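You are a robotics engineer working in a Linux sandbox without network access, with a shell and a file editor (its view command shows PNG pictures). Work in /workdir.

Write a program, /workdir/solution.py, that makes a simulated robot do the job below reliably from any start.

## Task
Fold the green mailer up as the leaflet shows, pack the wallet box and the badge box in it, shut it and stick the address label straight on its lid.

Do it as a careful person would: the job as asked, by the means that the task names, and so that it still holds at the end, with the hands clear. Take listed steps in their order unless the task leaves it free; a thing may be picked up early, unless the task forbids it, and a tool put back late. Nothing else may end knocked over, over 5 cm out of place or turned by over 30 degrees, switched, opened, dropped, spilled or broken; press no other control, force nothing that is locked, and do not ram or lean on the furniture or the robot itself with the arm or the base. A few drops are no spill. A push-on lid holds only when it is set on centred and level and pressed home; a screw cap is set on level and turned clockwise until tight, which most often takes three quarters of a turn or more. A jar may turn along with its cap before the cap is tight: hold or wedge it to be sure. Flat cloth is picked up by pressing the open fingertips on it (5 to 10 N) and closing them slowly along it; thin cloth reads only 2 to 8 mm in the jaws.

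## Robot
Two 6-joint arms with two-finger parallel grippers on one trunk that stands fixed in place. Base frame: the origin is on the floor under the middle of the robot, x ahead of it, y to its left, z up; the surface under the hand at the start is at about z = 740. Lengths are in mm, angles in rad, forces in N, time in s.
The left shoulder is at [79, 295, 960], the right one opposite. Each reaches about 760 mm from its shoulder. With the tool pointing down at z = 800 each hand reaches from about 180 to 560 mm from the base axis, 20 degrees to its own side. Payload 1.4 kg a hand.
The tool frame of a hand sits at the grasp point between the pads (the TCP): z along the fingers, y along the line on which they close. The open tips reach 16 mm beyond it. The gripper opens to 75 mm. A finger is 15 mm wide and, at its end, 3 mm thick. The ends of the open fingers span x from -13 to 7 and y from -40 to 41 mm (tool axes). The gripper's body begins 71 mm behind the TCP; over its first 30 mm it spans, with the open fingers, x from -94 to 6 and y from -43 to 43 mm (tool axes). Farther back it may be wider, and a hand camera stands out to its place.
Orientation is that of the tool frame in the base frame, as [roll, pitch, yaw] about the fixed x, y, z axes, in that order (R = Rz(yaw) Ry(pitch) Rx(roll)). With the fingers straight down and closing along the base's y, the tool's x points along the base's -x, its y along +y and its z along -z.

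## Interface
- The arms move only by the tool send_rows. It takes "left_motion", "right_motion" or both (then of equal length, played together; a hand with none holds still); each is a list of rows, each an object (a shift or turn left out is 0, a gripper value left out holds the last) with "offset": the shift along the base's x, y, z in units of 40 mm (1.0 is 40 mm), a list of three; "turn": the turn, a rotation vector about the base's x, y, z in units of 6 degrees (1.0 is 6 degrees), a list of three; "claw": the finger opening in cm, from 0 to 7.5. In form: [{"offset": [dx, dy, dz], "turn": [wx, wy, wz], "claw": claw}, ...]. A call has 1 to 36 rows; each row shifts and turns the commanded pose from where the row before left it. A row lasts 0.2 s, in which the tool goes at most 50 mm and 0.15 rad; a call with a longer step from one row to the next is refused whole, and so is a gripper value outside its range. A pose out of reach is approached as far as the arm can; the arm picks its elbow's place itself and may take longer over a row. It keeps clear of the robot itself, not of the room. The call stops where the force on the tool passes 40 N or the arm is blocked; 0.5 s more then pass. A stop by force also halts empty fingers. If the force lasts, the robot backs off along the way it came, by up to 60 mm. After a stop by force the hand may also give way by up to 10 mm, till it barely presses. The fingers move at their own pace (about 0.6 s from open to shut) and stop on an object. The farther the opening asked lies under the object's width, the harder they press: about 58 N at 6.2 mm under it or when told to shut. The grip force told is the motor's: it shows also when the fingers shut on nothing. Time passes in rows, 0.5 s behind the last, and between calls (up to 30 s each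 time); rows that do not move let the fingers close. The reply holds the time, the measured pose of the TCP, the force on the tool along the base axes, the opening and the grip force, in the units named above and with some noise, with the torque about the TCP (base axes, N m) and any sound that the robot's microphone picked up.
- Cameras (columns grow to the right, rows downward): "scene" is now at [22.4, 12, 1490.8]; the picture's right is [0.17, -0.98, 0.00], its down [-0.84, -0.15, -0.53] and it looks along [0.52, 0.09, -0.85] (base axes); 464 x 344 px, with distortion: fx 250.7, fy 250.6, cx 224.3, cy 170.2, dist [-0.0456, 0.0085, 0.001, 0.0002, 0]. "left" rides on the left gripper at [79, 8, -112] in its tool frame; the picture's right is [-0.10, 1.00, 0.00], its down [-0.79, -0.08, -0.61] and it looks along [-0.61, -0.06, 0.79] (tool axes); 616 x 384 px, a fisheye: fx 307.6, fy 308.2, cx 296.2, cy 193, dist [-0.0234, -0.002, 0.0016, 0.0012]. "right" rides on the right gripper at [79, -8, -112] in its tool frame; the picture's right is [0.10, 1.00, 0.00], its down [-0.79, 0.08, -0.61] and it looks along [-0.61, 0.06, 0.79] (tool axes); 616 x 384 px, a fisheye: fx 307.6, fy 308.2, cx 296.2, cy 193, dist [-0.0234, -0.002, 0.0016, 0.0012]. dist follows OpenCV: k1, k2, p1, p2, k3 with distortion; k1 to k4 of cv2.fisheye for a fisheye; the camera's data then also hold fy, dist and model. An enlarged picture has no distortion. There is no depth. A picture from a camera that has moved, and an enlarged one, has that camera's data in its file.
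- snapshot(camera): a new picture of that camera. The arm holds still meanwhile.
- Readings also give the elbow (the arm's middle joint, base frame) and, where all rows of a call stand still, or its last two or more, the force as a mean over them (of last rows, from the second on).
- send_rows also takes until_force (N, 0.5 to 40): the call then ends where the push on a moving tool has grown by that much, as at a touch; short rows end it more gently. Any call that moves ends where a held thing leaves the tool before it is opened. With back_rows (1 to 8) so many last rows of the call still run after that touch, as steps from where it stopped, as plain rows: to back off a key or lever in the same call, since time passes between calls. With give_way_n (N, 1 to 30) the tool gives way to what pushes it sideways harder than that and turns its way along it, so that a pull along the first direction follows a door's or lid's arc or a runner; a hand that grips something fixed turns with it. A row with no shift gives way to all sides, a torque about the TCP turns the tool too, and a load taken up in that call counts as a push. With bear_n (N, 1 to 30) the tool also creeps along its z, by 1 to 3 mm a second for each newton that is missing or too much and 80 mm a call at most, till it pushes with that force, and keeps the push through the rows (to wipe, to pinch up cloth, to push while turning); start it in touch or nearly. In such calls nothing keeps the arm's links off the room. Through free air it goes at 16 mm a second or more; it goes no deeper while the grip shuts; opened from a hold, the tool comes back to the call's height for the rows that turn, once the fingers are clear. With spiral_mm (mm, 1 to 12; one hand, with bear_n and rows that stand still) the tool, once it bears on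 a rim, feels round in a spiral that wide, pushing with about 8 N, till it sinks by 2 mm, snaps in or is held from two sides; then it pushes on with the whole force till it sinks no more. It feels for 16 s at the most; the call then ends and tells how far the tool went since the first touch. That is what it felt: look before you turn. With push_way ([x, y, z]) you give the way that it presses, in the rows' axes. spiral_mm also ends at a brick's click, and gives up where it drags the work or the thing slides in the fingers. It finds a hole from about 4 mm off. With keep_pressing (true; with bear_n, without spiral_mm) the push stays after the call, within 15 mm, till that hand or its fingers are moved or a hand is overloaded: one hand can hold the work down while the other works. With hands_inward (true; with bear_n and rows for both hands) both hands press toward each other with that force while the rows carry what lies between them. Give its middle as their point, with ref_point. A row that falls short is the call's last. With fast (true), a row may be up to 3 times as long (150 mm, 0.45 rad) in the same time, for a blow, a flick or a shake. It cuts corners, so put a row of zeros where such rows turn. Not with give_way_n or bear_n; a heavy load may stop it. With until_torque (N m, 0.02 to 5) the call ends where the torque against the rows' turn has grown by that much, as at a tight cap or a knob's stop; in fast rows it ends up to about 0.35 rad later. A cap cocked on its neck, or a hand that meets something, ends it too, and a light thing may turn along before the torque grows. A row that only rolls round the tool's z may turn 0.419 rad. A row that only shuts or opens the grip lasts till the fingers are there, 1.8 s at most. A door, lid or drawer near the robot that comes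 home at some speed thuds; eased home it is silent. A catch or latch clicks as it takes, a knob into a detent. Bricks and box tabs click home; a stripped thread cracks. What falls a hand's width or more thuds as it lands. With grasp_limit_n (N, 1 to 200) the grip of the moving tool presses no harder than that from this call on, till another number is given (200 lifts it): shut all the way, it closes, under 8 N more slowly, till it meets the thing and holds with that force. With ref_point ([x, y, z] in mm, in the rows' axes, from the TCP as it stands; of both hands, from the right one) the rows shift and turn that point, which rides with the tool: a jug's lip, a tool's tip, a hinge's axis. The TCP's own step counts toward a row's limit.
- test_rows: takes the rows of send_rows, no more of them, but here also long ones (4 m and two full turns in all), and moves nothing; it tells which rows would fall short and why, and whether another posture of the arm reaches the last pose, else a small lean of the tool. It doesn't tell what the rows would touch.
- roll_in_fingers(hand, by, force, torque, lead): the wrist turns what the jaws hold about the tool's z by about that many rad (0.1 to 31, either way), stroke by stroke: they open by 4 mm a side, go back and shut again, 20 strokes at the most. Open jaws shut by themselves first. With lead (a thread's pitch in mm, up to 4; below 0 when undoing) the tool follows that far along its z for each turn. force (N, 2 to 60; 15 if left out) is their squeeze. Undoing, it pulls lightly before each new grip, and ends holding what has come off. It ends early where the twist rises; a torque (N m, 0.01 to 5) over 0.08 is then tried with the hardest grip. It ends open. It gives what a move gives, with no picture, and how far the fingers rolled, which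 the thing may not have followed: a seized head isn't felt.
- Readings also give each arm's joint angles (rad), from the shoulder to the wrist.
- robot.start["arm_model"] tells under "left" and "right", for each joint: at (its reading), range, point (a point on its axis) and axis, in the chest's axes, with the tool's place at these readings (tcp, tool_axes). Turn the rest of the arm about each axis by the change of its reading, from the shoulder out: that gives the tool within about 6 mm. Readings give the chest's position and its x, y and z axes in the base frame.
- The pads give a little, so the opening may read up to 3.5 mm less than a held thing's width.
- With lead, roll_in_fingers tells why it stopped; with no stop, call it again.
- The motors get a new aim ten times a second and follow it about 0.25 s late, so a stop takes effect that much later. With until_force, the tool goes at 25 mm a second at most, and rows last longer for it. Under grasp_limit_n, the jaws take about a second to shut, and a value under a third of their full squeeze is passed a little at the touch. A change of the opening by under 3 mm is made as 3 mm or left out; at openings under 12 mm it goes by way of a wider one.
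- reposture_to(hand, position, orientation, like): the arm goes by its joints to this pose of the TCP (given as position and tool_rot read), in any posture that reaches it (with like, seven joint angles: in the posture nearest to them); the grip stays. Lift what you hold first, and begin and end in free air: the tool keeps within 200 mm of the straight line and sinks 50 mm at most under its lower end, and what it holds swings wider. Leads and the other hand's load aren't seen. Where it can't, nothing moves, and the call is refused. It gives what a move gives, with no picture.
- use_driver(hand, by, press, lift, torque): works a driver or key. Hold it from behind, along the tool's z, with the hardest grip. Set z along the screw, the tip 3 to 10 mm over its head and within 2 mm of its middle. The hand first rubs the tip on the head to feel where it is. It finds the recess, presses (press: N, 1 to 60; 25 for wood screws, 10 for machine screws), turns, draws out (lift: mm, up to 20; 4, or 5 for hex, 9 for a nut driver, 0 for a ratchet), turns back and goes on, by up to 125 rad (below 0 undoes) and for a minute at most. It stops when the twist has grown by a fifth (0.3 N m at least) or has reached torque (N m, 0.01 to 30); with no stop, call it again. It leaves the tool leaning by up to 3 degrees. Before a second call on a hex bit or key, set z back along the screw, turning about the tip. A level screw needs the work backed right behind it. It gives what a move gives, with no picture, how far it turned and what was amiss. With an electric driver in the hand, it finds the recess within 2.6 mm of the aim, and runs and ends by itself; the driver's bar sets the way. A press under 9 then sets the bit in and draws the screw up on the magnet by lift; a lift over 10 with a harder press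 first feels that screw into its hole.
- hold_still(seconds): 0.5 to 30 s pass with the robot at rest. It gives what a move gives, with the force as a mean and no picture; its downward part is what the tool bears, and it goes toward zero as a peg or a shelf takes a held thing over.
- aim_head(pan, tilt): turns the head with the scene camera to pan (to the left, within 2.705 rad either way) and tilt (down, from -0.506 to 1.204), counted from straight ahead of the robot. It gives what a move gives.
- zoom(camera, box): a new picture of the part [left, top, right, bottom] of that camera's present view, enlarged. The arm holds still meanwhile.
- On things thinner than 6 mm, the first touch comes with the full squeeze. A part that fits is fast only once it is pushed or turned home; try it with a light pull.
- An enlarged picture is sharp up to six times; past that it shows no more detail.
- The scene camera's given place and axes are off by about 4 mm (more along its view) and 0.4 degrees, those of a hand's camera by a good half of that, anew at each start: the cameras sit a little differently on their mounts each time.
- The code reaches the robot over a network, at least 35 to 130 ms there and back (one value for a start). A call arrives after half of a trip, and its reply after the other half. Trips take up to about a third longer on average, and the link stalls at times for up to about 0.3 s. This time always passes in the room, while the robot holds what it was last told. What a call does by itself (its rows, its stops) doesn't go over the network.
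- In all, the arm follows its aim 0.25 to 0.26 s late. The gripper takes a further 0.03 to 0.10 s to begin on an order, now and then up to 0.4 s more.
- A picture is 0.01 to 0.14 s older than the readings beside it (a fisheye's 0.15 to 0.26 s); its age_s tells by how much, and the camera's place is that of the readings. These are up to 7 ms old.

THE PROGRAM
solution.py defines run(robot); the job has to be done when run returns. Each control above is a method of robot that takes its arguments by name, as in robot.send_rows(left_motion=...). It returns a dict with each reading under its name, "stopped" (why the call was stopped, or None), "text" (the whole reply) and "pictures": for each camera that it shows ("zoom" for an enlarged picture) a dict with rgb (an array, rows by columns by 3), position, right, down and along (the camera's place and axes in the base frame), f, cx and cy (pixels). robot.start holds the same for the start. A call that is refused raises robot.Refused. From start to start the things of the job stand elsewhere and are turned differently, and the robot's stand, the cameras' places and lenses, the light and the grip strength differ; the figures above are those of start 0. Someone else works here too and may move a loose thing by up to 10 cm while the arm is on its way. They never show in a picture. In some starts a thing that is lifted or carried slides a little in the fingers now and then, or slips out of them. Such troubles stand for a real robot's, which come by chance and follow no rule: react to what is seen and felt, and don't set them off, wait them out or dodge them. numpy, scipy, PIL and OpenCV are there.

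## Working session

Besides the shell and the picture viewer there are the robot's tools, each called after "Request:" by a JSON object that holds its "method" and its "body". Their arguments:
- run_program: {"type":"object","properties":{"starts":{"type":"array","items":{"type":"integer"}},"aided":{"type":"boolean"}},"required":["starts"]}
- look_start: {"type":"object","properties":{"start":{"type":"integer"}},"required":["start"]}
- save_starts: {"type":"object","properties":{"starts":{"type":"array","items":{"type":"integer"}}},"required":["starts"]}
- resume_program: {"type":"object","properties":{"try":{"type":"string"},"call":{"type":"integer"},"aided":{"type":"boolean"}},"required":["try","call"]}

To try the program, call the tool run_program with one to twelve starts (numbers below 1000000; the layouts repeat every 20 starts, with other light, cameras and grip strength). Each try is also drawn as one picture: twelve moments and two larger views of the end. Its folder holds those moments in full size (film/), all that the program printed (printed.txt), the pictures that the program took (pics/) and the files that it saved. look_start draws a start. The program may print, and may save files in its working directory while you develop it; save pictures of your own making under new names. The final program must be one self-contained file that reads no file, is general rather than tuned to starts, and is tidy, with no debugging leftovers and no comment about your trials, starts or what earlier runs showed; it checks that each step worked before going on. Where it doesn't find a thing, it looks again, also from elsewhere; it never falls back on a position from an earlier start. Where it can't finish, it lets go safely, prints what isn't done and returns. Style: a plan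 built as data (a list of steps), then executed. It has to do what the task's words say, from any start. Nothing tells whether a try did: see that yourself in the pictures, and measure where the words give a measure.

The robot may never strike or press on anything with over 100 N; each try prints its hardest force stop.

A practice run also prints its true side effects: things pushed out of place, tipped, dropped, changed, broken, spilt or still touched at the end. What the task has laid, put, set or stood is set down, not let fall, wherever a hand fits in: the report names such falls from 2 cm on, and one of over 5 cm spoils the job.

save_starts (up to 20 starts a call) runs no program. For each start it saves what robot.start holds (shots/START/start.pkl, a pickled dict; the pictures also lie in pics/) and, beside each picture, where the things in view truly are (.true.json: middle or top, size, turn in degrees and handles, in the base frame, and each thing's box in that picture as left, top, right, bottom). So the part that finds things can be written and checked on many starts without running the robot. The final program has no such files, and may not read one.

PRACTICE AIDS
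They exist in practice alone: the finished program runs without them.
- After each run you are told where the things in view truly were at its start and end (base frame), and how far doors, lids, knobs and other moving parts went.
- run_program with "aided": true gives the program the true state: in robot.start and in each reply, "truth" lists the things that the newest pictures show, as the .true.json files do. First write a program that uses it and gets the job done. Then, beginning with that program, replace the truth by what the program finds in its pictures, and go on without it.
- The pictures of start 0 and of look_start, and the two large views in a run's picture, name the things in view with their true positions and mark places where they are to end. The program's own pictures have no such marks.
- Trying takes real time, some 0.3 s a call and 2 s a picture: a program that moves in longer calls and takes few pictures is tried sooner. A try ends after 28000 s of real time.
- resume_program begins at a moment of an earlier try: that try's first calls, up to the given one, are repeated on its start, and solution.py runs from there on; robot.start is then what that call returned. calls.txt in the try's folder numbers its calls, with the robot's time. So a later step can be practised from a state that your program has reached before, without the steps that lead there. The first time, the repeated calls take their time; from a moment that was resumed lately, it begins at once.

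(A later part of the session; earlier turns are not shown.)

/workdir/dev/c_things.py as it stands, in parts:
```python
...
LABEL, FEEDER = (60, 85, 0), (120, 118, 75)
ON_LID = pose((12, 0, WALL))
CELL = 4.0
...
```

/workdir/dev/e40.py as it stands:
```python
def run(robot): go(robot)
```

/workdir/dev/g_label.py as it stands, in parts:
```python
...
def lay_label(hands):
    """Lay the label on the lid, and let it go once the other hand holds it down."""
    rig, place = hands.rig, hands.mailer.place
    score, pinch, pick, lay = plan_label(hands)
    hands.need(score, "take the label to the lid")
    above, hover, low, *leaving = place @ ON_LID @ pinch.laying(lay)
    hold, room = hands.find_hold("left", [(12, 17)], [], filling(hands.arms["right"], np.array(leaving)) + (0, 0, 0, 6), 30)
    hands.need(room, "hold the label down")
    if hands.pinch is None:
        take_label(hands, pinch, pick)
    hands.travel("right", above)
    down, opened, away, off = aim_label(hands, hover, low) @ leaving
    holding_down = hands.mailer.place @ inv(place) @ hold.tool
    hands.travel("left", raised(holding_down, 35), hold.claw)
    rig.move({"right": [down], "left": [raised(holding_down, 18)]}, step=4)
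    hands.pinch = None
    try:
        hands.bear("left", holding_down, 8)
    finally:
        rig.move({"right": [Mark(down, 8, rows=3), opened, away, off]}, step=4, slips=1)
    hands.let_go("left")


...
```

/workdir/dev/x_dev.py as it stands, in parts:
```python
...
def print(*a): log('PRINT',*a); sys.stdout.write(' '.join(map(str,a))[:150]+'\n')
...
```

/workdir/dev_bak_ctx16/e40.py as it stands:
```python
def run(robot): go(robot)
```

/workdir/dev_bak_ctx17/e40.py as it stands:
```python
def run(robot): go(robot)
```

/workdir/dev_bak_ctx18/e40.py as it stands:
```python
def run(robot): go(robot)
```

View /workdir/runs/111_start500/film.png

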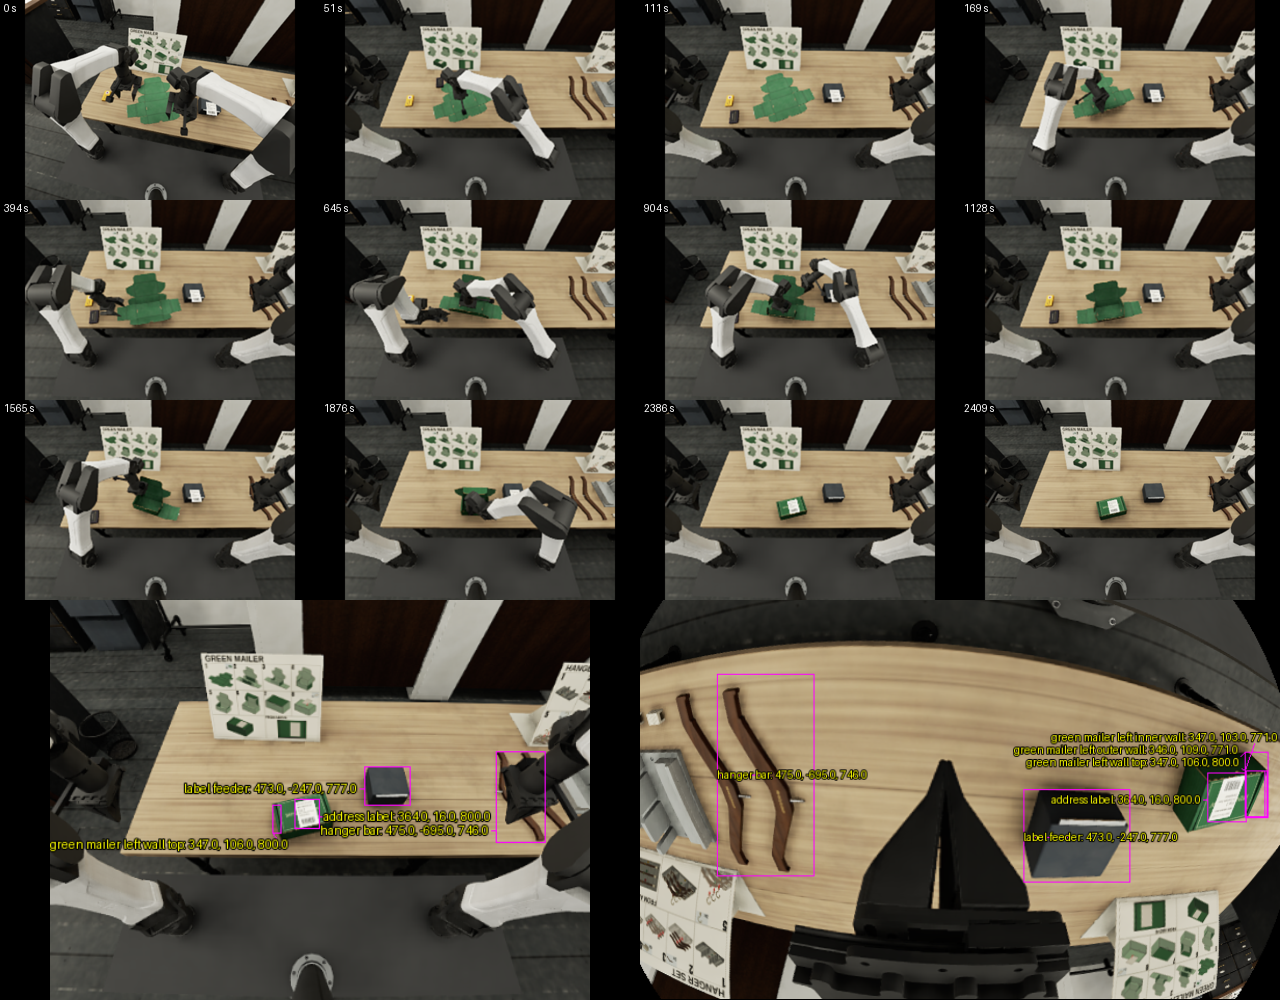

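```bash
cd /workdir; ls -t /tmp/*.png | head -5; ls runs/*/pics/*zoom* 2>/dev/null | head -5; cat shots/0/pics/*scene.true.json | head -60
```

```text
/tmp/m.png
/tmp/a7_500.png
/tmp/a6_500.png
/tmp/a5_511.png
/tmp/a4_511.png
runs/003_start14/pics/004_zoom.json
runs/003_start14/pics/004_zoom.png
runs/003_start14/pics/005_zoom.json
runs/003_start14/pics/005_zoom.png
runs/003_start14/pics/006_zoom.json
{"time_s": 0.0, "things": [{"name": "green mailer", "centre": [420.0, 78.0, 741.0], "size": [166.0, 103.0, 3.0], "yaw": -69.0, "tilt": 0, "foot_top_z": [740.0, 743.0], "box": [196, 171, 250, 205]}, {"name": "wallet box", "centre": [583.0, 266.0, 751.0], "size": [85.0, 52.0, 18.0], "yaw": -171.0, "tilt": 2, "foot_top_z": [740.0, 762.0], "box": [175, 140, 182, 151]}, {"name": "green mailer inside", "top": [424.0, 80.0, 743.0], "size": [122.0, 76.0], "yaw": -69.0}, {"name": "badge box", "centre": [429.0, 450.0, 748.0], "size": [80.0, 45.0, 17.0], "yaw": -175.0, "tilt": 0, "foot_top_z": [740.0, 757.0], "box": [110, 157, 130, 179]}, {"name": "address label", "centre": [433.0, -249.0, 815.0], "size": [60.0, 85.0, 0.0], "yaw": -88.0, "tilt": 0, "foot_top_z": [814.0, 816.0], "box": [318, 175, 340, 201]}, {"name": "green mailer left wall top", "centre": [367.0, 214.0, 741.0], "moves": "turns", "axis": [0.93, 0.36, 0.0], "pivot": [369.0, 211.0, 741.0], "now": -0.0, "shut_open": [90.0, 0.0], "box": [178, 182, 183, 208]}, {"name": "green mailer left inner wall", "centre": [356.0, 244.0, 741.0], "handles": [[348.0, 264.0, 741.0]], "moves": "turns", "axis": [0.93, 0.36, 0.0], "pivot": [366.0, 217.0, 741.0], "now": -0.0, "shut_open": [90.0, 0.0], "box": [161, 182, 181, 211]}, {"name": "green mailer left outer wall", "centre": [379.0, 184.0, 741.0], "moves": "turns", "axis": [0.93, 0.36, 0.0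], "pivot": [390.0, 156.0, 741.0], "now": 0.0, "shut_open": [90.0, 0.0], "box": [179, 177, 201, 209]}, {"name": "green mailer left front ear", "centre": [309.0, 145.0, 741.0], "handles": [[306.0, 162.0, 741.0]], "moves": "turns", "axis": [0.93, 0.36, 0.0], "pivot": [315.0, 123.0, 741.0], "now": -0.0, "shut_open": [90.0, 0.0], "box": [187, 205, 205, 222]}, {"name": "green mailer front wall", "centre": [345.0, 49.0, 741.0], "moves": "turns", "axis": [-0.36, 0.93, 0.0], "pivot": [372.0, 60.0, 741.0], "now": 0.0, "shut_open": [90.0, 0.0], "box": [201, 196, 255, 221]}, {"name": "green mailer left back ear", "centre": [457.0, 202.0, 741.0], "handles": [[448.0, 217.0, 741.0]], "moves": "turns", "axis": [0.93, 0.36, 0.0], "pivot": [467.0, 182.0, 741.0], "now": 0.0, "shut_open": [90.0, 0.0], "box": [183, 164, 197, 179]}, {"name": "green mailer right front ear", "centre": [382.0, -46.0, 741.0], "handles": [[392.0, -60.0, 741.0]], "moves": "turns", "axis": [-0.93, -0.36, 0.0], "pivot": [372.0, -26.0, 741.0], "now": -0.0, "shut_open": [90.0, 0.0], "box": [250, 196, 265, 212]}, {"name": "green mailer back wall", "centre": [496.0, 107.0, 741.0], "moves": "turns", "axis": [0.36, -0.93, 0.0], "pivot": [468.0, 97.0, 741.0], "now": -0.0, "shut_open": [90.0, 0.0], "box": [195, 157, 238, 177]}, {"name": "green mailer left lid wing", "centre": [536.0, 223.0, 741.0], "handles": [[538.0, 246.0, 741.0]], "moves": "turns", "axis": [0.93, 0.36, 0.0], "pivot": [542.0, 202.0, 741.0], "now": -0.0, "shut_open": [90.0, 0.0], "box": [186, 144, 197, 163]}, {"name": "green mailer right outer wall", "centre": [460.0, -27.0, 741.0], "moves": "turns", "axis": [-0.93, -0.36, 0.0], "pivot": [450.0, 0.0, 741.0], "now": -0.0, "shut_open": [90.0, 0.0]}, {"name": "green mailer right wall top", "centre": [472.0, -58.0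, 741.0], "moves": "turns", "axis": [-0.93, -0.36, 0.0], "pivot": [471.0, -55.0, 741.0], "now": -0.0, "shut_open": [90.0, 0.0]}]}
```

```bash
cd /workdir; python3 - <<'E'
import cv2,glob,numpy as np
ims=[]
for d in sorted(glob.glob('runs/11[01]_start*')):
    f=sorted(glob.glob(d+'/film/*.png'))[-1]
    im=cv2.imread(f)
    h,w=im.shape[:2]
    c=im[int(h*.08):int(h*.5),int(w*.15):int(w*.7)]
    c=cv2.resize(c,(400,int(400*c.shape[0]/c.shape[1])),interpolation=cv2.INTER_CUBIC)
    cv2.putText(c,d[-3:],(2,14),0,.5,(0,0,255),2)
    ims.append(c)
print(im.shape)
ims=ims[:16]
m=np.vstack([np.hstack(ims[i:i+4]) for i in range(0,16,4)])
cv2.imwrite('/tmp/leaf.png',m)
E
```

```text
(400, 640, 3)
```

View /tmp/leaf.png

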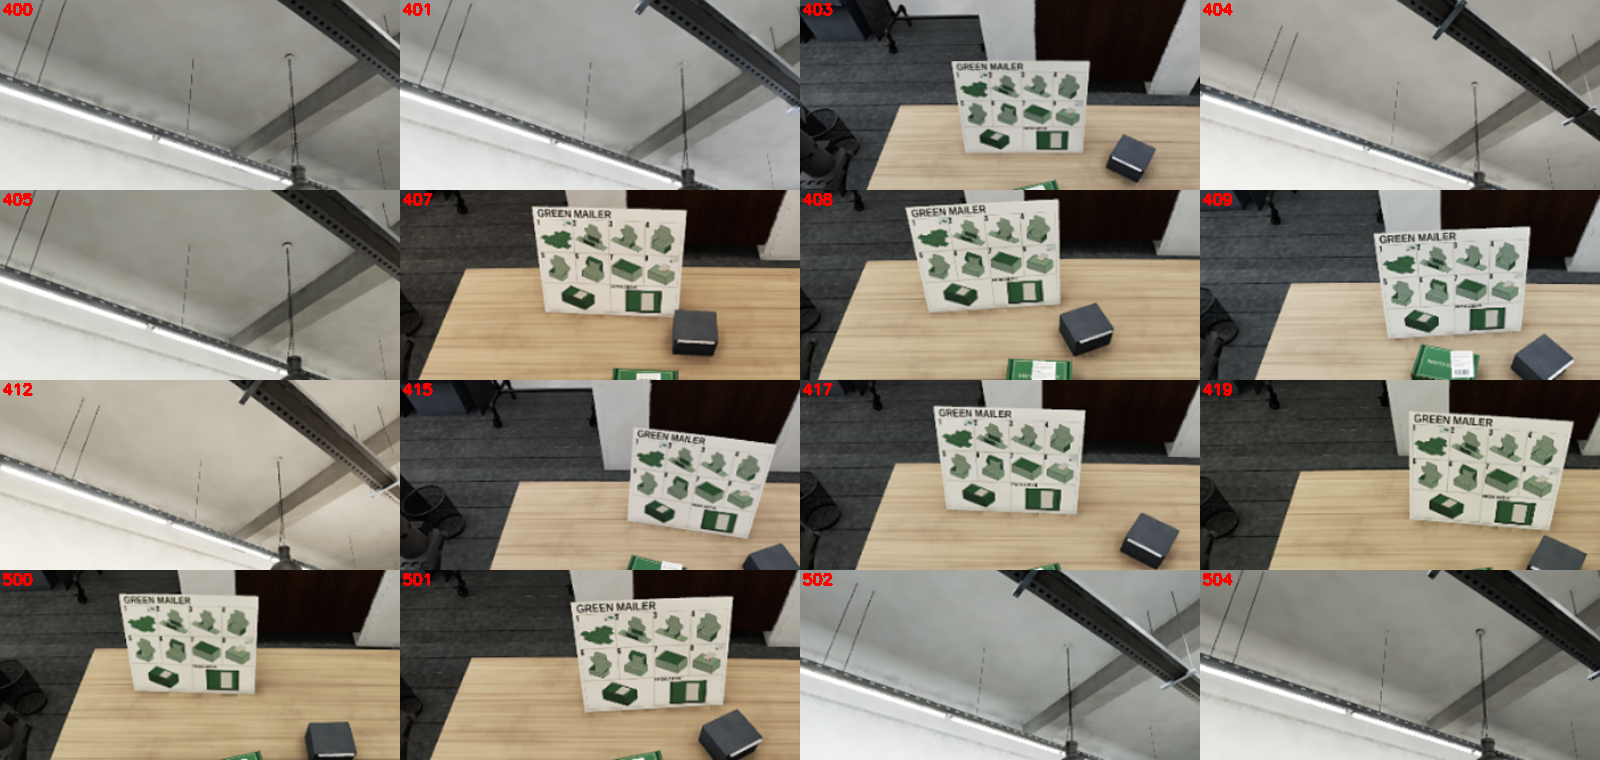

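```bash
cd /workdir; sed -i 's/^ON_LID = pose((12, 0, WALL))/ON_LID = pose((20, 0, WALL))/' dev/c_things.py; sed -i 's/hands.find_hold("left", \[(12, 17)\], \[\]/hands.find_hold("left", [ON_LID[:2, 3] + (0, 17)], []/' dev/g_label.py; grep -n "ON_LID" dev/*.py | grep -v "^dev/e[0-9]"; cat tools/b.sh tools/build.sh; sed -n 1,200p tools/mock.py
```

```text
dev/c_things.py:8:ON_LID = pose((20, 0, WALL))
dev/d_look.py:211:        place = close_look(hands, hands.rig.scene, block("label", hands.mailer.place @ ON_LID, LABEL), "white", 25)
dev/g_label.py:43:            laying = best_pitch(hands, hands.mailer.place @ ON_LID, list(map(pinch.laying, lays)), 0, ("lid", "flap", "front wall"))
dev/g_label.py:71:    view = watch(hands, carry(hands.mailer.place @ ON_LID, rim(outline[:, :2])[0]), low)
dev/g_label.py:79:        meant = raised(mailer.place @ ON_LID, height)
dev/g_label.py:96:    above, hover, low, *leaving = place @ ON_LID @ pinch.laying(lay)
dev/g_label.py:97:    hold, room = hands.find_hold("left", [ON_LID[:2, 3] + (0, 17)], [], filling(hands.arms["right"], np.array(leaving)) + (0, 0, 0, 6), 30)
dev/h_plan.py:40:    return np.linalg.norm(gap(hands.label, hands.mailer.place @ ON_LID)[:3]) < 40
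#!/bin/bash
/workdir/tools/build.sh a_core.py b_blank.py c_model.py c_sight.py c_things.py d_hands.py d_look.py e_fold.py e_move.py f_pack.py g_label.py h_plan.py dbg.py x_dev.py "$@"
#!/bin/bash
cd /workdir/dev; cat "$@" > ../solution.py; cd ..; python3 -m py_compile solution.py && date
# fuzz the whole plan against a fake robot: python3 tools/mock.py layout seed
import sys
_a=sys.argv[1:]; sys.argv=[0,'']
exec(open('/workdir/tools/dry2.py').read())
exec(open('/workdir/tools/full.py').read().split('def come_over')[0])
n,seed=int(_a[0]),int(_a[1]); P=float(_a[2]) if len(_a)>2 else 0.01; rng=np.random.default_rng(seed)
def stack():
    f=sys._getframe(); out={}
    while f: out.setdefault(f.f_code.co_name,f); f=f.f_back
    return out
class Fake:
    class Refused(Exception): pass
    start=st
    def __init__(s):
        s.pose={k:pose(st[k+'_position'],Rotation.from_euler('xyz',st[k+'_tool_rot']).as_matrix()) for k in SIDES}; s.w={k:75. for k in SIDES}
    def reply(s,text='',stopped=None):
        r={'text':text,'stopped':stopped}
        for k in SIDES: r|={k+'_position':s.pose[k][:3,3].tolist(),k+'_tool_rot':Rotation.from_matrix(s.pose[k][:3,:3]).as_euler('xyz').tolist(),k+'_width':s.w[k],k+'_joint angles':[0]*7,k+'_contact_force':[0,0,0]}
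        return r
    def send_rows(s,**k):
        json.dumps(k); S=stack(); ms={d:k[d+'_motion'] for d in SIDES if d+'_motion' in k}; N=len(next(iter(ms.values()))); assert 1<=N<=36 and all(len(m)==N for m in ms.values())
        ev=rng.choice(['','stop','short','slip'],p=[1-3*P,P,P,P]); last=int(rng.integers(1,N+1)) if ev else N; who=rng.choice(list(ms))
        for d,m in ms.items():
            for i,r in enumerate(m[:last]):
                step=np.r_[np.multiply(r['offset'],40),np.radians(np.multiply(r['turn'],6))]; assert np.linalg.norm(step[:3])<=50 and np.linalg.norm(step[3:])<=.15
                if ev=='short' and i==last-1 and d==who: lack=step/2; step=step/2
                s.pose[d]=nudged(s.pose[d],step)
                if 'claw' in r:
                    assert 0<=r['claw']<=7.5+1e-9,r; s.w[d]=r['claw']*10
                    if 'crease' in S and 'way' in S['crease'].f_locals: s.w[d]=max(s.w[d],S['crease'].f_locals['way'].reach+1) if 'travel' not in S else s.w[d]
                    if 'carry_box' in S and 'travel' not in S: s.w[d]=max(s.w[d],S['carry_box'].f_locals['width'])
        if ev=='stop': return s.reply('',f'stopped in row {last} ({who} hand): force')
        if ev=='slip': return s.reply('',f'stopped in row {last} ({who} hand): the held thing left the tool')
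        if ev=='short': return s.reply(f"{who} hand out of reach, approached as far as the arm can: row {last} (row {last}: the arm would meet the robot's body; short by {np.linalg.norm(lack[:3]):.1f} mm and {np.linalg.norm(lack[3:]):.3f} rad)")
        return s.reply('a click' if 'roll_wall' in S and S['roll_wall'].f_lineno and 'go' in S and len(S["go"].f_locals["path"] or ())>15 and rng.random()<.5 else '')
    def hold_still(s,seconds): return s.reply()
    def aim_head(s,**k): return s.reply()
    def reposture_to(s,**k): json.dumps(k); return s.reply()
l=LAY[n]; L,F=feeder(n)
def find_blank(h):
    h.things={'feeder':F,'label':block('label',L,np.add(LABEL,(10,10,4)),low=-6),'leaflet':block('leaflet',flat(max(NEAR[n]+450,l[3]+297+60),l[4],-90),(430,120,290))}
    for k,p in zip(GOODS,(l[6:8],l[8:10])): h.things[k]=block(k,flat(*p,rng.uniform(0,180)),GOODS[k])
    h.mailer=Mailer(flat(*l[3:6])); h.near=NEAR[n]; h.left=LEFT[n]; h.label=L; h.rig.scene=None
nothing=lambda *a,**k:None
calibrate=find_label=find_boxes=look_at_lid=nothing
def come_over(h,n,tool,claw): h.travel('left',tool,claw); return np.eye(4)
def aim_label(h,hover,low): h.rig.move({'right':[hover,low]}); return np.eye(4)
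def close_look(h,v,solid,*a): return solid.frame
def look_for_box(h,name):
    if stack()['attempt'].f_locals.get('through',True): h.floor+=18; del h.things[name]
def look(h,before=None,unsure=()):
    a=dict(h.mailer.angles)
    if before is not None:
        S=stack()['attempt'].f_locals
        if S.get('through',True) and 'close' not in S['step'].what: a|=AFTER.get(S['step'].what,{})
    h.mailer=Mailer(h.mailer.place,{k:np.float64(v) for k,v in a.items()})
VERB[0]=False
_log=log
def log(*a):
    if str(a[0]).startswith(('==','PRINT','  DRAG','Trace')): builtins.print(*a,flush=True)
def print(*a): builtins.print(*a)
def keep(*a): pass
def save(*a,**k): pass
go(Fake())
```

```bash
cd /workdir; cat dev/d_hands.py; cat dev/f_pack.py
```

```text
# ---------------------------------------------------------------- the hands at work

ROTATIONS = all_rotations()
OTHER = {"left": "right", "right": "left"}
ENOUGH = 0.05


class Stage(NamedTuple):
    """A moment of a push: where the fingertips are, the way they push, and the mailer's shape then."""
    tip: np.ndarray
    way: np.ndarray
    mailer: Mailer
    touched: tuple = ()
    fit: object = None


class Hands:
    """Finds poses and ways for the hands that keep clear of what is on the table."""

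    def __init__(self, rig, mailer=None):
        self.rig, self.arms, self.mailer, self.things = rig, rig.arms, mailer, {}
        self.floor, self.room, self.latched = CARD, AMPLE, set()
        self.near = self.left = self.label = self.pinch = None

    def need(self, room, what):
        self.room = min(self.room, room)
        if room < ENOUGH:
            raise Trouble(f"there is no room to {what}")

    def solids(self, mailer=None):
        mailer, things = mailer or self.mailer, list(self.things.values())
        if mailer is None:
            return things
        return mailer.solids() + [block("base", mailer.place @ pose((0, 12, 0)), (85, 52, self.floor))] * (self.floor > CARD) + things

    def filled(self, side):
        arm = self.arms[side]
        return filling(arm, arm.aim, arm.width)

    def home(self, side):
        return hand((265, 455 * self.arms[side].sign, 960))

    def travel(self, side, goal, claw=0.0):
        """Through free air to a pose, by way of poses above the start and the goal if need be."""
        arm = self.arms[side]
        stops = [arm.aim, goal, self.home(side)]
        for end in (arm.aim, goal):
            stops += [raised(end, h) for h in (40, 90, 160)] + [end @ pose((0, 0, -d)) for d in (40, 90)]
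            stops += [pose(d) @ end for d in ((0, 80 * arm.sign, 30), (-60, 0, 50), (0, 130 * arm.sign, 120))]
        stops += [hand((x, y * arm.sign, z), (lean, -lean * arm.sign, -1), (-1, arm.sign, 0))
                  for x, y, z, lean in ((300, 220, 920, 0.2), (330, 120, 1000, 0.6), (430, 280, 920, 0.5))]
        q, room = arm.solve(np.array(stops))
        q = q[(room > 0.08) | (np.arange(len(q)) < 2)]
        solids, other = self.solids(), self.filled(OTHER[side])

        def toll(first, second, count):
            tools = arm.forward(np.linspace(q[first], q[second], count, axis=1))[0]
            scores = np.minimum(*[ease(arm, tools, width, solids, other=other) for width in (claw, arm.width)])
            if side == "right" and self.pinch:
                label = carry(tools, inv(self.pinch.grip)[:3, 3])
                scores = np.min([scores] + [(solid.distance(label) - 45) / 15 for solid in (TOP, *ROBOT, *solids)], 0)
            scores = scores.clip(-2)
            lengths = np.linalg.norm(np.diff(carry(tools, TIP), axis=1), axis=-1).sum(1)
            lengths += 60 * np.abs(q[first] - q[second]).max(1)
            narrows = (scores[:, [0, -1]].min(1) - scores.min(1)) * (scores.min(1) < 1.3)
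            return 40 + lengths * (1 + 30 * np.exp(-4 * scores).mean(1)) + 1500 * narrows

        costs, checked = np.zeros((len(q), len(q))), set()
        costs[np.triu_indices(len(q), 1)] = toll(*np.triu_indices(len(q), 1), 7)
        while True:
            before, route = dijkstra(costs, directed=False, indices=1, return_predecessors=True)[1], [0]
            while route[-1] != 1:
                route.append(before[route[-1]])
            fresh = {tuple(sorted(leg)) for leg in zip(route, route[1:])} - checked
            if not fresh:
                break
            checked |= fresh
            first, second = np.array(list(fresh)).T
            costs[first, second] = toll(first, second, 50)
        marks = []
        for a, b in zip(q[route], q[route[1:]]):
            count = int(np.abs(b - a).max() / 0.085) + 2
            marks += [Mark(tool) for tool in arm.forward(np.linspace(a, b, count)[1:])[0]]
            marks.append(marks[-1])
        marks[len(marks) // 3] = marks[len(marks) // 3]._replace(claw=claw)
        arm.load = np.zeros(6)
        self.rig.move({side: marks}, step=45)
        arm.learn_friction()

    def draw_back(self, *sides):
        for side in sides or SIDES:
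            if np.linalg.norm(gap(self.arms[side].aim, self.home(side))[:3]) > 30:
                self.travel(side, self.home(side))

    def clear(self, upset=False):
        """Let go of the mailer and take both hands out of the way. After an upset, any hand may still hold it."""
        for side in sorted(SIDES, key=lambda side: np.linalg.norm(self.arms[side].wanted)) * 3:
            arm = self.arms[side]
            try:
                if arm.tip()[2] < TABLE + 190 and (upset or np.linalg.norm(arm.wanted) > 0.5):
                    keeps = not upset or arm.width > 60 or (side == "right" and self.pinch)
                    loose = Mark(arm.tool(), None if keeps else min(arm.width + 22, 75), rows=3)
                    self.rig.move({side: [loose, arm.tool() @ pose((0, 0, -45))]}, step=12)
                self.draw_back(side)
            except Trouble:
                upset = True
        for side in SIDES:
            if self.arms[side].adrift:
                self.rig.anchor(side)

    def rate(self, side, paths, widths, shapes=None, touched=(), other=None):
        """The least ease along each of several paths (paths by moments)."""
        q, room = self.arms[side].solve(paths)
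        scores = np.minimum(np.minimum(room.min(1) / 0.2, (1.2 - np.abs(np.diff(q, axis=1)).max((1, 2))) / 0.3), AMPLE)
        for i, width in enumerate(np.broadcast_to(widths, paths.shape[1])):
            left = scores > -0.3
            scores[left] = np.minimum(scores[left], ease(
                self.arms[side], paths[left, i], width, self.solids(shapes and shapes[i]), touched, True, other))
        return scores

    def lay_out(self, side, stages, other=None):
        """Poses in which the shut fingertips go through the stages, and the least ease among them."""
        tools, scores = [], []
        for stage in stages:
            reach = np.abs(stage.way @ ROTATIONS[:, :, :2]) @ (5.5, 2.5)
            tools.append(holding(ROTATIONS, TIP, stage.tip - reach[:, None] * stage.way))
            fits = np.minimum(stage.fit(ROTATIONS), AMPLE) if stage.fit else np.full(len(ROTATIONS), AMPLE)
            fits[fits > -0.5] = np.minimum(fits[fits > -0.5], ease(
                self.arms[side], tools[-1][fits > -0.5], 0, self.solids(stage.mailer), stage.touched, True, other))
            scores.append(fits)
        chain, least = thread(np.array(scores), ROTATIONS)
        return np.array(tools)[np.arange(len(chain)), chain], least

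    def find_hold(self, side, spots, shapes, other, width=0):
        """The best pose in which to press on one of some spots of the blank, and its ease.

        With a width, the two fingertips press side by side, so that the blank can't turn about them."""
        rots = ROTATIONS[ROTATIONS[:, 2, 2] < -0.45]
        if width:
            rots = np.concatenate([self.mailer.place[:3, :3] @ turn(UP, yaw) @ turn((0, 1, 0), np.arange(-50, 51, 10))
                                   @ pointing() for yaw in (0, -20, 20, 180, 160, 200)])
        arm, options = self.arms[side], []
        for x, y in spots:
            tools = hand_on(rots, self.mailer.at("base", x, y, self.floor))
            scores = ease(arm, raised(tools, 25), width, self.solids(), tips=True, other=other)
            for solids, others in [([], other)] + [(self.solids(shape), None) for shape in shapes]:
                left = scores > -0.3
                scores[left] = np.minimum(scores[left], ease(arm, tools[left], width, solids, ("base",), True, others))
            merits = np.minimum(scores, 1.3) - 0.4 * rots[:, 2, 2] - 0.04 * len(options)
            options.append((merits.max(), Mark(tools[merits.argmax()], width), scores[merits.argmax()]))
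            if merits.max() > 1.55:
                break
        return max(options, key=lambda option: option[0])[1:]

    def press(self, side, hold, force=24.0):
        """Set the fingertips down and bear on them."""
        self.travel(side, raised(hold.tool, 25), hold.claw)
        self.bear(side, hold.tool, force)

    def bear(self, side, tool, force):
        force = min(force, strongest(self.arms[side], tool))
        self.rig.move({side: [raised(tool, 6), Mark(tool, force=-2 * UP, rows=4),
                              Mark(tool, force=-force * UP, rows=5)]}, step=8)

    def let_go(self, side, height=25):
        arm = self.arms[side]
        self.rig.move({side: [Mark(arm.tool(), rows=2), raised(arm.tool(), height)]}, step=12)


class Idle:
    """A rig that only pretends to move, and sees nothing."""

    def __init__(self, rig):
        self.arms, self.scene, self.heard = copy.deepcopy(rig.arms), rig.scene, ""

    def move(self, paths, *_, **__):
        for side, path in paths.items():
            arm = self.arms[side]
            for mark in (mark if isinstance(mark, Mark) else Mark(mark) for mark in path):
                arm.aim, arm.wanted = mark.tool, np.asarray(mark.force, float)
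                arm.width = arm.width if mark.claw is None else mark.claw

    def wait(self, *_):
        pass

    def look(self, *_):
        raise Trouble("nothing is seen in a rehearsal")

    follow, settle, zoom = move, wait, look


class Rehearsal(Hands):
    """Goes through a step with the mailer at some place, moving nothing, to learn how much room it has."""

    def __init__(self, hands, place):
        vars(self).update(vars(hands), things=dict(hands.things), latched=set(hands.latched), room=AMPLE)
        self.rig, self.mailer = Idle(hands.rig), hands.mailer.moved(place)
        self.arms = self.rig.arms

    def travel(self, side, goal, claw=0.0):
        self.rig.move({side: [Mark(goal, claw)]})

    def room_for(self, act, *args):
        try:
            act(self, *args)
        except Trouble:
            pass
        return self.room


def hand_on(rots, place):
    """Poses in which the shut fingertips rest on a level surface at a place."""
    return holding(rots, TIP, place + (np.abs(rots[..., 2, :2]) @ (5.5, 2.5))[..., None] * UP)


# ---------------------------------------------------------------- packing

def box_routes(start, stops, goal, tilt=0):
    """Poses of a box on its way through some stops to a goal, where it is tilted, for each way round that it can turn."""
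    places = np.array([start[:3, 3], *stops, goal[:3, 3]])
    lengths = np.linalg.norm(np.diff(places, axis=0), axis=1)
    places = np.vstack([places[:1]] + [np.linspace(a, b, int(length / 45) + 2)[1:]
                                       for a, b, length in zip(places, places[1:], lengths)])
    gone = np.r_[0, np.linalg.norm(np.diff(places[:, :2], axis=0), axis=1).cumsum()]
    shares = np.minimum(gone / max(gone[-1] - 150, gone[-1] / 2, 1), 1)
    least = wrap(yaw_of(goal) - yaw_of(start), 180)
    return [pose(places, turn(goal[:3, 0], shares * tilt) @ turn(UP, yaw_of(start) + shares * by))
            for by in (least, least - 180 * np.sign(least))]


def plan_carry(hands, name, routes):
    """The ease of the best grasp and route for a box, and the tool's poses along it."""
    width = GOODS[name][1]
    rots = np.concatenate([turn((0, 1, 0), face * np.arange(-30, 51, 10)) @ pointing(face=(face, 0, 0)) for face in (1, -1)])
    grasps = hand_on(rots, (0, 0, 5) + 6 * rots[:, :, 2] * (1, 1, 0))
    options = []
    for route in routes:
        paths = route @ grasps[:, None]
        scores = hands.rate("left", np.concatenate([raised(paths[:, :1], 30), paths], 1),
                            [75, 75] + [width + 4] * (len(route) - 1), touched=(name, "front wall", "back wall", "lid"))
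        merits = np.minimum(scores, 0.8) - 0.2 * rots[:, 2, 2] - 0.01 * len(options)
        options.append((merits.max(), scores[merits.argmax()], paths[merits.argmax()]))
    return max(options, key=lambda option: option[0])[1:]


def carry_box(hands, name, path):
    """Take a box across its width, carry it low and set it down. If it meets something, put it back."""
    rig, arm, width = hands.rig, hands.arms["left"], GOODS[name][1]

    def check_grip():
        if abs(arm.width - width) > 5:
            raise Trouble(f"the {name} isn't between the fingers")

    grasp = come_over(hands, name, raised(path[0], 30), 75) @ path[0]
    rig.move({"left": [raised(grasp, 22)]}, step=8)
    rig.settle("left", 3, 2)
    rig.move({"left": [grasp, Mark(grasp, 0, rows=7)]}, step=10, grasp_limit_n=16)
    try:
        check_grip()
        rig.move({"left": list(path[1:-2])}, step=16)
        rig.settle("left", 2, 2)
        check_grip()
        rig.move({"left": [path[-2], Mark(path[-1], force=-1.5 * UP)]}, step=8)
    except Trouble:
        if abs(arm.width - width) < 5:
            gone = np.linalg.norm(path[:, :3, 3] - arm.tool()[:3, 3], axis=1).argmin()
            rig.move({"left": [*path[:gone][::-1], path[0], Mark(path[0], 75, rows=5), raised(path[0], 30)]}, step=12)
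        raise
    rig.move({"left": [Mark(path[-1], width + 8, rows=4), raised(path[-1], 20), path[-3]]}, step=8)


def pack(hands, name):
    """Lay a box in the middle of the mailer, on top of what is there."""
    m, start = hands.mailer, hands.things[name].frame
    stops = [start[:3, 3] + 28 * UP] + [m.at("base", *p) for p in ((-215, -20, 32), (-160, -20, 76), (0, -8, 76), (0, 5, 48))]
    score, path = plan_carry(hands, name, box_routes(start, stops, m.place @ pose((0, 13, hands.floor + 7)), 13))
    hands.need(score, f"pack the {name}")
    carry_box(hands, name, path)


# ---------------------------------------------------------------- shutting

def pinch_lid(hands, side, shapes, other):
    """Hold the upright lid by reaching over its flat wing."""
    way = WAY[side]
    fingers = turn(UP, way * np.arange(-10, 61, 10)) @ (-way, 0, 0)
    grasps = np.concatenate([hand((way * 59, y, CARD / 2), fingers, face * np.cross(fingers, UP))
                             for face in (1, -1) for y in (145, 160, 172)])
    paths = np.stack([shapes[0].frames["lid"] @ grasps @ pose((0, 0, -d)) for d in (95, 45, 0, 0)], 1)
    scores = hands.rate(side, paths, [36, 36, 36, 3], shapes[:1] * 3 + [shapes[-4]], ("lid", f"{side} wing"), other)
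    hands.need(scores.max(), "hold the lid")
    outside, _, grasp, _ = paths[scores.argmax()]
    hands.travel(side, outside, 36)
    hands.rig.move({side: [grasp, Mark(grasp, 0, rows=5), Mark(grasp, force=-6 * UP, rows=4)]}, step=12, grasp_limit_n=50)
    return [Mark(grasp, rows=3), Mark(grasp, 36, rows=4), outside]


# The front fingertip's way round the crease of a wing or the flap: outward and forward of the crease, the opening,
# the fold's angle and the push for each 100 mm of crease.
# The flap is folded less far, as it is its spring against the front wall that keeps the lid shut.
TAB_IN = [(38, 10, 10, 20, 2.6), (35, 20, 14, 37, 3), (27, 29, 28, 55, 2.8), (14, 35, 42, 73, 2.2), (0, 36, 46, 93, 2)]
WING_HOME = [(-20, 33, 43, 123, 1.8), (-38, 31, 39, 140, 1.5), (-38, 18, 21, 158, 0), (-38, 65, 72, 100, 0), (30, 65, 72, 92, 0)]
FLAP_HOME = [(-14, 35, 45, 113, 1.8), (-16, 34, 42, 116, 1), (-16, 65, 72, 90, 0), (45, 65, 72, 70, 0)]


def fold_tab(hands, side, tab):
    """Funnel a wing or the flap between the jaws, one finger behind the lid, and squeeze it toward the lid."""
    m, rig, holder = hands.mailer.folded({"lid": min(hands.mailer.angles["lid"], 6)}), hands.rig, OTHER[side]
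    _, _, at, out = PANELS[tab]
    start, along, length = m.angles[tab], np.cross(out, UP), 1.5 if tab == "flap" else 0.9
    first = [(*(turn(UP, start) @ (r, -off, 0))[:2], 10, start, 0) for r, off in ((60, 30), (38, 14))]
    moments = np.array(first + [moment for moment in TAB_IN if moment[3] > start + 8]
                       + (FLAP_HOME if tab == "flap" else WING_HOME))
    shapes, widths = [m.folded({tab: angle}) for angle in moments[:, 3]], moments[:, 2]
    # A wing is pushed near the lid's own crease, and a little farther than its own way, as the lid gives.
    shift = (WAY[side] * 15, 0, 0) if tab == "flap" else (0, -8, 0) + np.outer(4 * (moments[:, 3] < 80), UP)
    places = carry(m.frames["lid"], at + shift + moments[:, :2] @ (out, UP))
    fingers = turn(UP, np.arange(-45, 46, 7.5)) @ -out
    rots = m.frames["lid"][:3, :3] @ np.concatenate([turn(along, slant) @ pointing(fingers, face * np.cross(fingers, UP))
                                                     for slant in (0, -12, 12) for face in (1, -1)])
    forward = rots[:, None, :, 1] * np.sign(rots[:, None, :, 1] @ m.way(UP, "lid"))[..., None]
    paths = holding(rots[:, None], TIP, places - forward * widths[:, None] / 2)
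    scores = hands.rate(side, paths, widths, shapes, (tab, "lid"))
    best = (np.minimum(scores, 1.1) - np.linspace(0, 0.15, len(scores))).argmax()
    hands.need(scores[best], f"fold the {tab}")
    filled = filling(hands.arms[side], paths[best], 45)
    hands.draw_back(side)
    if tab == "flap":
        leave = pinch_lid(hands, holder, shapes, filled)
    else:
        hold, room = hands.find_hold(holder, [(0, 2), (-20, 2), (20, 2)], shapes, filled)
        hands.need(room, "hold the mailer down")
        hands.press(holder, hold, 11)
        leave = [Mark(hold.tool, rows=2), raised(hold.tool, 25)]
    marks = [Mark(tool, width, shape.way(UP, tab) * push * length, gradual=True)
             for tool, width, shape, push in zip(paths[best], widths, shapes, moments[:, 4])]
    hands.travel(side, marks[0].tool, widths[0])
    rig.follow({side: marks[1:-3]}, most=7 if tab == "flap" else 4, slips=2, grasp_limit_n=15)
    rig.move({side: [marks[-3]._replace(rows=4)]}, slips=2)
    rig.wait(12)
    rig.move({side: [marks[-2]._replace(rows=5), marks[-1]]}, step=10, slips=2)
    hands.mailer = shapes[-1]
    hands.draw_back(side)
    rig.move({holder: leave}, step=15)


def side_holds(mailer, side, outward=80):
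    """Poses in which the open fingertips stand on the top of a side wall, clear of the lid's way."""
    way = WAY[side]
    return np.array([holding(mailer.place[:3, :3] @ turn((0, 1, 0), way * lean) @ pointing(face=(-way, 0, 0)),
                             (7, 0, 16), mailer.at("base", way * outward, 0, WALL + 5 * np.tan(np.radians(lean))))
                     for lean in (15, 22, 30)])


# The jaws astride the lid's front edge: the angles of lid and flap, the hand's tilt, the opening, and the two pushes.
LID_OVER = [(15, 75, 0, 75, 1.5, 0), (30, 75, 0, 75, 2, 0), (45, 75, 0, 75, 2.3, 0), (60, 75, -5, 75, 2.5, 0),
            (70, 75, -5, 75, 3, 0), (79, 70, -5, 75, 3, 0), (62, 75, -5, 75, 0, 0), (44, 75, -5, 75, 0, 0)]
LID_IN = [(45, 117, 11, 30, 1.5, 2.4), (52, 117, 17, 30, 2.4, 2.4), (58, 117, 23, 30, 2.6, 2.4),
          (63, 117, 28, 30, 2.6, 2.4), (69, 117, 32, 30, 2.6, 2.4),
          (74, 100, 14, 50, 2.6, 0), (80, 92, 5, 75, 3, 0), (87, 90, 3, 75, 3, 0)]


def plan_lid(hands, side, moments):
    m, way, holder = hands.mailer, WAY[side], OTHER[side]
    moments = np.array([(min(m.angles["lid"], 50), m.angles["flap"], 0, 75, 0, 0)] * 3 + moments)
    shapes, widths = [m.folded({"lid": lid, "flap": flap}) for lid, flap in moments[:, :2]], moments[:, 3]
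    offs, lifts = np.r_[8, 8, 2, np.zeros(len(moments) - 3)], np.r_[50, np.zeros(len(moments) - 1)]
    paths, y = [], 180 + 0.35 * np.clip(72 - m.angles["flap"], 0, 15)
    for x in (0, 20):
        places = np.array([shape.at("lid", way * x, y, -off) + lift * UP for shape, off, lift in zip(shapes, offs, lifts)])
        for lean in range(0, 51, 10):
            for face in (1, -1):
                rots = m.place[:3, :3] @ turn((1, 0, 0), moments[:, 2]) @ turn((0, 1, 0), way * lean) @ pointing(face=(face, 0, 0))
                back = rots[:, :, 1] * np.sign(rots[:, :, 1] @ m.way((0, 1, 0)))[:, None]
                paths.append(holding(rots, TIP, places - back * widths[:, None] / 2 - 5.5 * np.sin(np.radians(lean)) * rots[:, :, 2]))
    paths, holds, options = np.array(paths), side_holds(m, holder), []
    rooms = hands.rate(holder, np.stack([raised(holds, 25), holds, holds, holds], 1), 50, [m, *shapes[2::len(shapes) // 3][:3]],
                       (*closed_side(holder), f"{holder} wing", "lid"))
    for index, (hold, room) in enumerate(zip(holds, rooms)):
        scores = hands.rate(side, paths, widths, shapes, ("lid", "flap"), filling(hands.arms[holder], hold, 50))
        best = (np.minimum(scores, 1) - np.linspace(0, 0.1, len(scores))).argmax()
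        options.append((min(scores[best], room, 0.9), -index, paths[best]))
    score, index, path = max(options, key=lambda option: option[:2])
    marks = [Mark(tool, width, on_lid * shape.way(UP, "lid") + on_flap * shape.way(UP, "flap"), gradual=True)
             for tool, shape, (_, _, _, width, on_lid, on_flap) in zip(path, shapes, moments)]
    return score, side, -index, marks


def astride_lid(hands, moments):
    """Hold the mailer by a side wall and set the other hand astride the lid's edge. Gives that hand and its marks."""
    score, side, index, marks = max((plan_lid(hands, side, moments) for side in SIDES), key=lambda option: option[0])
    hands.need(score, "lower the lid")
    holder = OTHER[side]
    hands.draw_back(side)
    for outward in (78, 74, 71):
        hands.press(holder, Mark(side_holds(hands.mailer, holder, outward)[index], 50), 15)
        if hands.arms[holder].miss()[2] < 6:
            break
        hands.let_go(holder, 45)
    hands.travel(side, marks[0].tool, 75)
    hands.rig.settle(side, 2.5, 2)
    hands.rig.move({side: marks[1:3]}, step=10)
    return side, marks[3:]


def bend_lid(hands):
    """Bend the lid down with its flap outside the front wall, so that it comes to rest with the flap just above that."""
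    m = hands.mailer
    side, marks = astride_lid(hands, [moment for moment in LID_OVER if moment[0] > min(m.angles["lid"] + 5, 43)])
    hands.rig.move({side: marks[:-2]}, step=8)
    jammed = hands.arms[side].miss()[2] < -12
    hands.rig.wait(0.5 if jammed else 10)
    hands.rig.move({side: [*marks[-2:], raised(marks[-1].tool, 50)]}, step=10)
    if jammed:
        hands.mailer = m.folded({wing: m.angles[wing] - 4 for wing in ("left wing", "right wing")})
        raise Trouble("a wing stands on its side wall")
    hands.mailer = m.folded({"lid": 48, "left wing": 90, "right wing": 90})


def tuck_lid(hands):
    """Lower the lid with one fingertip while the other holds the flap in, so that it passes inside the front wall."""
    m, rig = hands.mailer, hands.rig
    lid, flap = np.clip(m.angles["lid"], 44, 52), min(m.angles["flap"], 75)
    side, marks = astride_lid(hands, [*np.linspace((lid, flap, 37 - 0.4 * flap, 75, 0, 0), LID_IN[0], 6), *LID_IN])
    arm = hands.arms[side]

    def on_lid(mark, closing=0):
        """The jaws close at their own pace, or stop on the wings: the hand keeps the back fingertip on the lid."""
        back = mark.tool[:3, 1] * np.sign(mark.tool[:3, 1] @ m.way((0, 1, 0)))
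        return mark._replace(tool=pose(back * min(mark.claw + closing - arm.width, 0) / 2) @ mark.tool, gradual=False)

    for mark in marks[:7]:
        rig.move({side: [on_lid(mark, 4)._replace(rows=4)]}, slips=2, grasp_limit_n=14)
    rig.follow({side: map(on_lid, marks[7:-3])}, every_way=True, slips=2)
    if arm.miss()[2] < -9:
        raise Trouble("the lid doesn't come down")
    rig.move({side: [*marks[-3:], marks[-1]._replace(force=-14 * UP, rows=6)]}, step=6, slips=2)
    rig.wait(10)
    hands.mailer = m.folded({"lid": 80, "flap": 95})


def press_lid(hands):
    """Press the lid home near its front edge, which wedges its flap behind the front wall."""
    m = hands.mailer
    shut = m.folded({"lid": 90, "flap": 90})
    rots = ROTATIONS[ROTATIONS[:, 2, 2] < -0.8]
    paths = np.stack([hand_on(rots, place) for place in (m.at("lid", 0, 185, 0) + 20 * UP, shut.at("lid", 0, 185, 0))], 1)
    merits = {side: np.minimum(hands.rate(side, paths, 0, [m, shut], ("lid", "flap")), 1) - 2 * rots[:, 2, 2] for side in SIDES}
    side = max(SIDES, key=lambda side: merits[side].max())
    above, down = paths[merits[side].argmax()]
    hands.need(merits[side].max() + 2 * down[2, 2], "press the lid home")
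    force = min(22, strongest(hands.arms[side], down))
    hands.travel(side, above)
    hands.rig.move({side: [Mark(down, force=-2 * UP, rows=4), Mark(down, force=-force * UP, rows=4)]}, step=8)
    hands.rig.wait(10)
    hands.rig.move({side: [Mark(down, rows=10), Mark(raised(down, 10), rows=10), raised(down, 40)]}, step=8)
    hands.mailer, hands.floor = shut, WALL
```

```bash
cd /workdir; tools/b.sh e40.py; cd /tmp; (timeout 550 python3 /workdir/tools/mock.py 4 1 0.004 > /tmp/mk1.txt 2>&1 &) ; timeout 550 python3 /workdir/tools/mock.py 10 2 0.0 > /tmp/mk2.txt 2>&1; sleep 5; tail -12 /tmp/mk1.txt; tail -12 /tmp/mk2.txt
```

```text
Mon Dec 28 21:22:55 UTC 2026
== 0 find the things and where the hands truly are t0 cpu0
== 1 slide the wallet box aside t0 cpu0
== 15 slide the badge box aside t0 cpu2
== 25 crease the front wall t0 cpu4
  DRAG to [335.  40.] -50
== 59 crease the left wing t0 cpu12
== 76 stand the back wall up t0 cpu13
  DRAG to [305.  20.] -65
== 99 stand the front wall up t0 cpu57
  DRAG to [420.  15.] -100
== 122 fold the left front ear in t0 cpu65
== 131 fold the left back ear in t0 cpu67
== 254 fold the left wing t0 cpu71
== 274 fold the right wing t0 cpu73
== 294 bend the lid down t0 cpu74
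== 310 tuck the flap in t0 cpu76
Trying to tuck the flap in: the lid doesn't come down.
== 348 tuck the flap in t0 cpu78
Trying to tuck the flap in: the lid doesn't come down.
== 386 tuck the flap in t0 cpu81
Trying to tuck the flap in: the lid doesn't come down.
== 424 tuck the flap in t0 cpu83
Trying to tuck the flap in: the lid doesn't come down.
STOPPED 4 tries to tuck the flap in have failed
```

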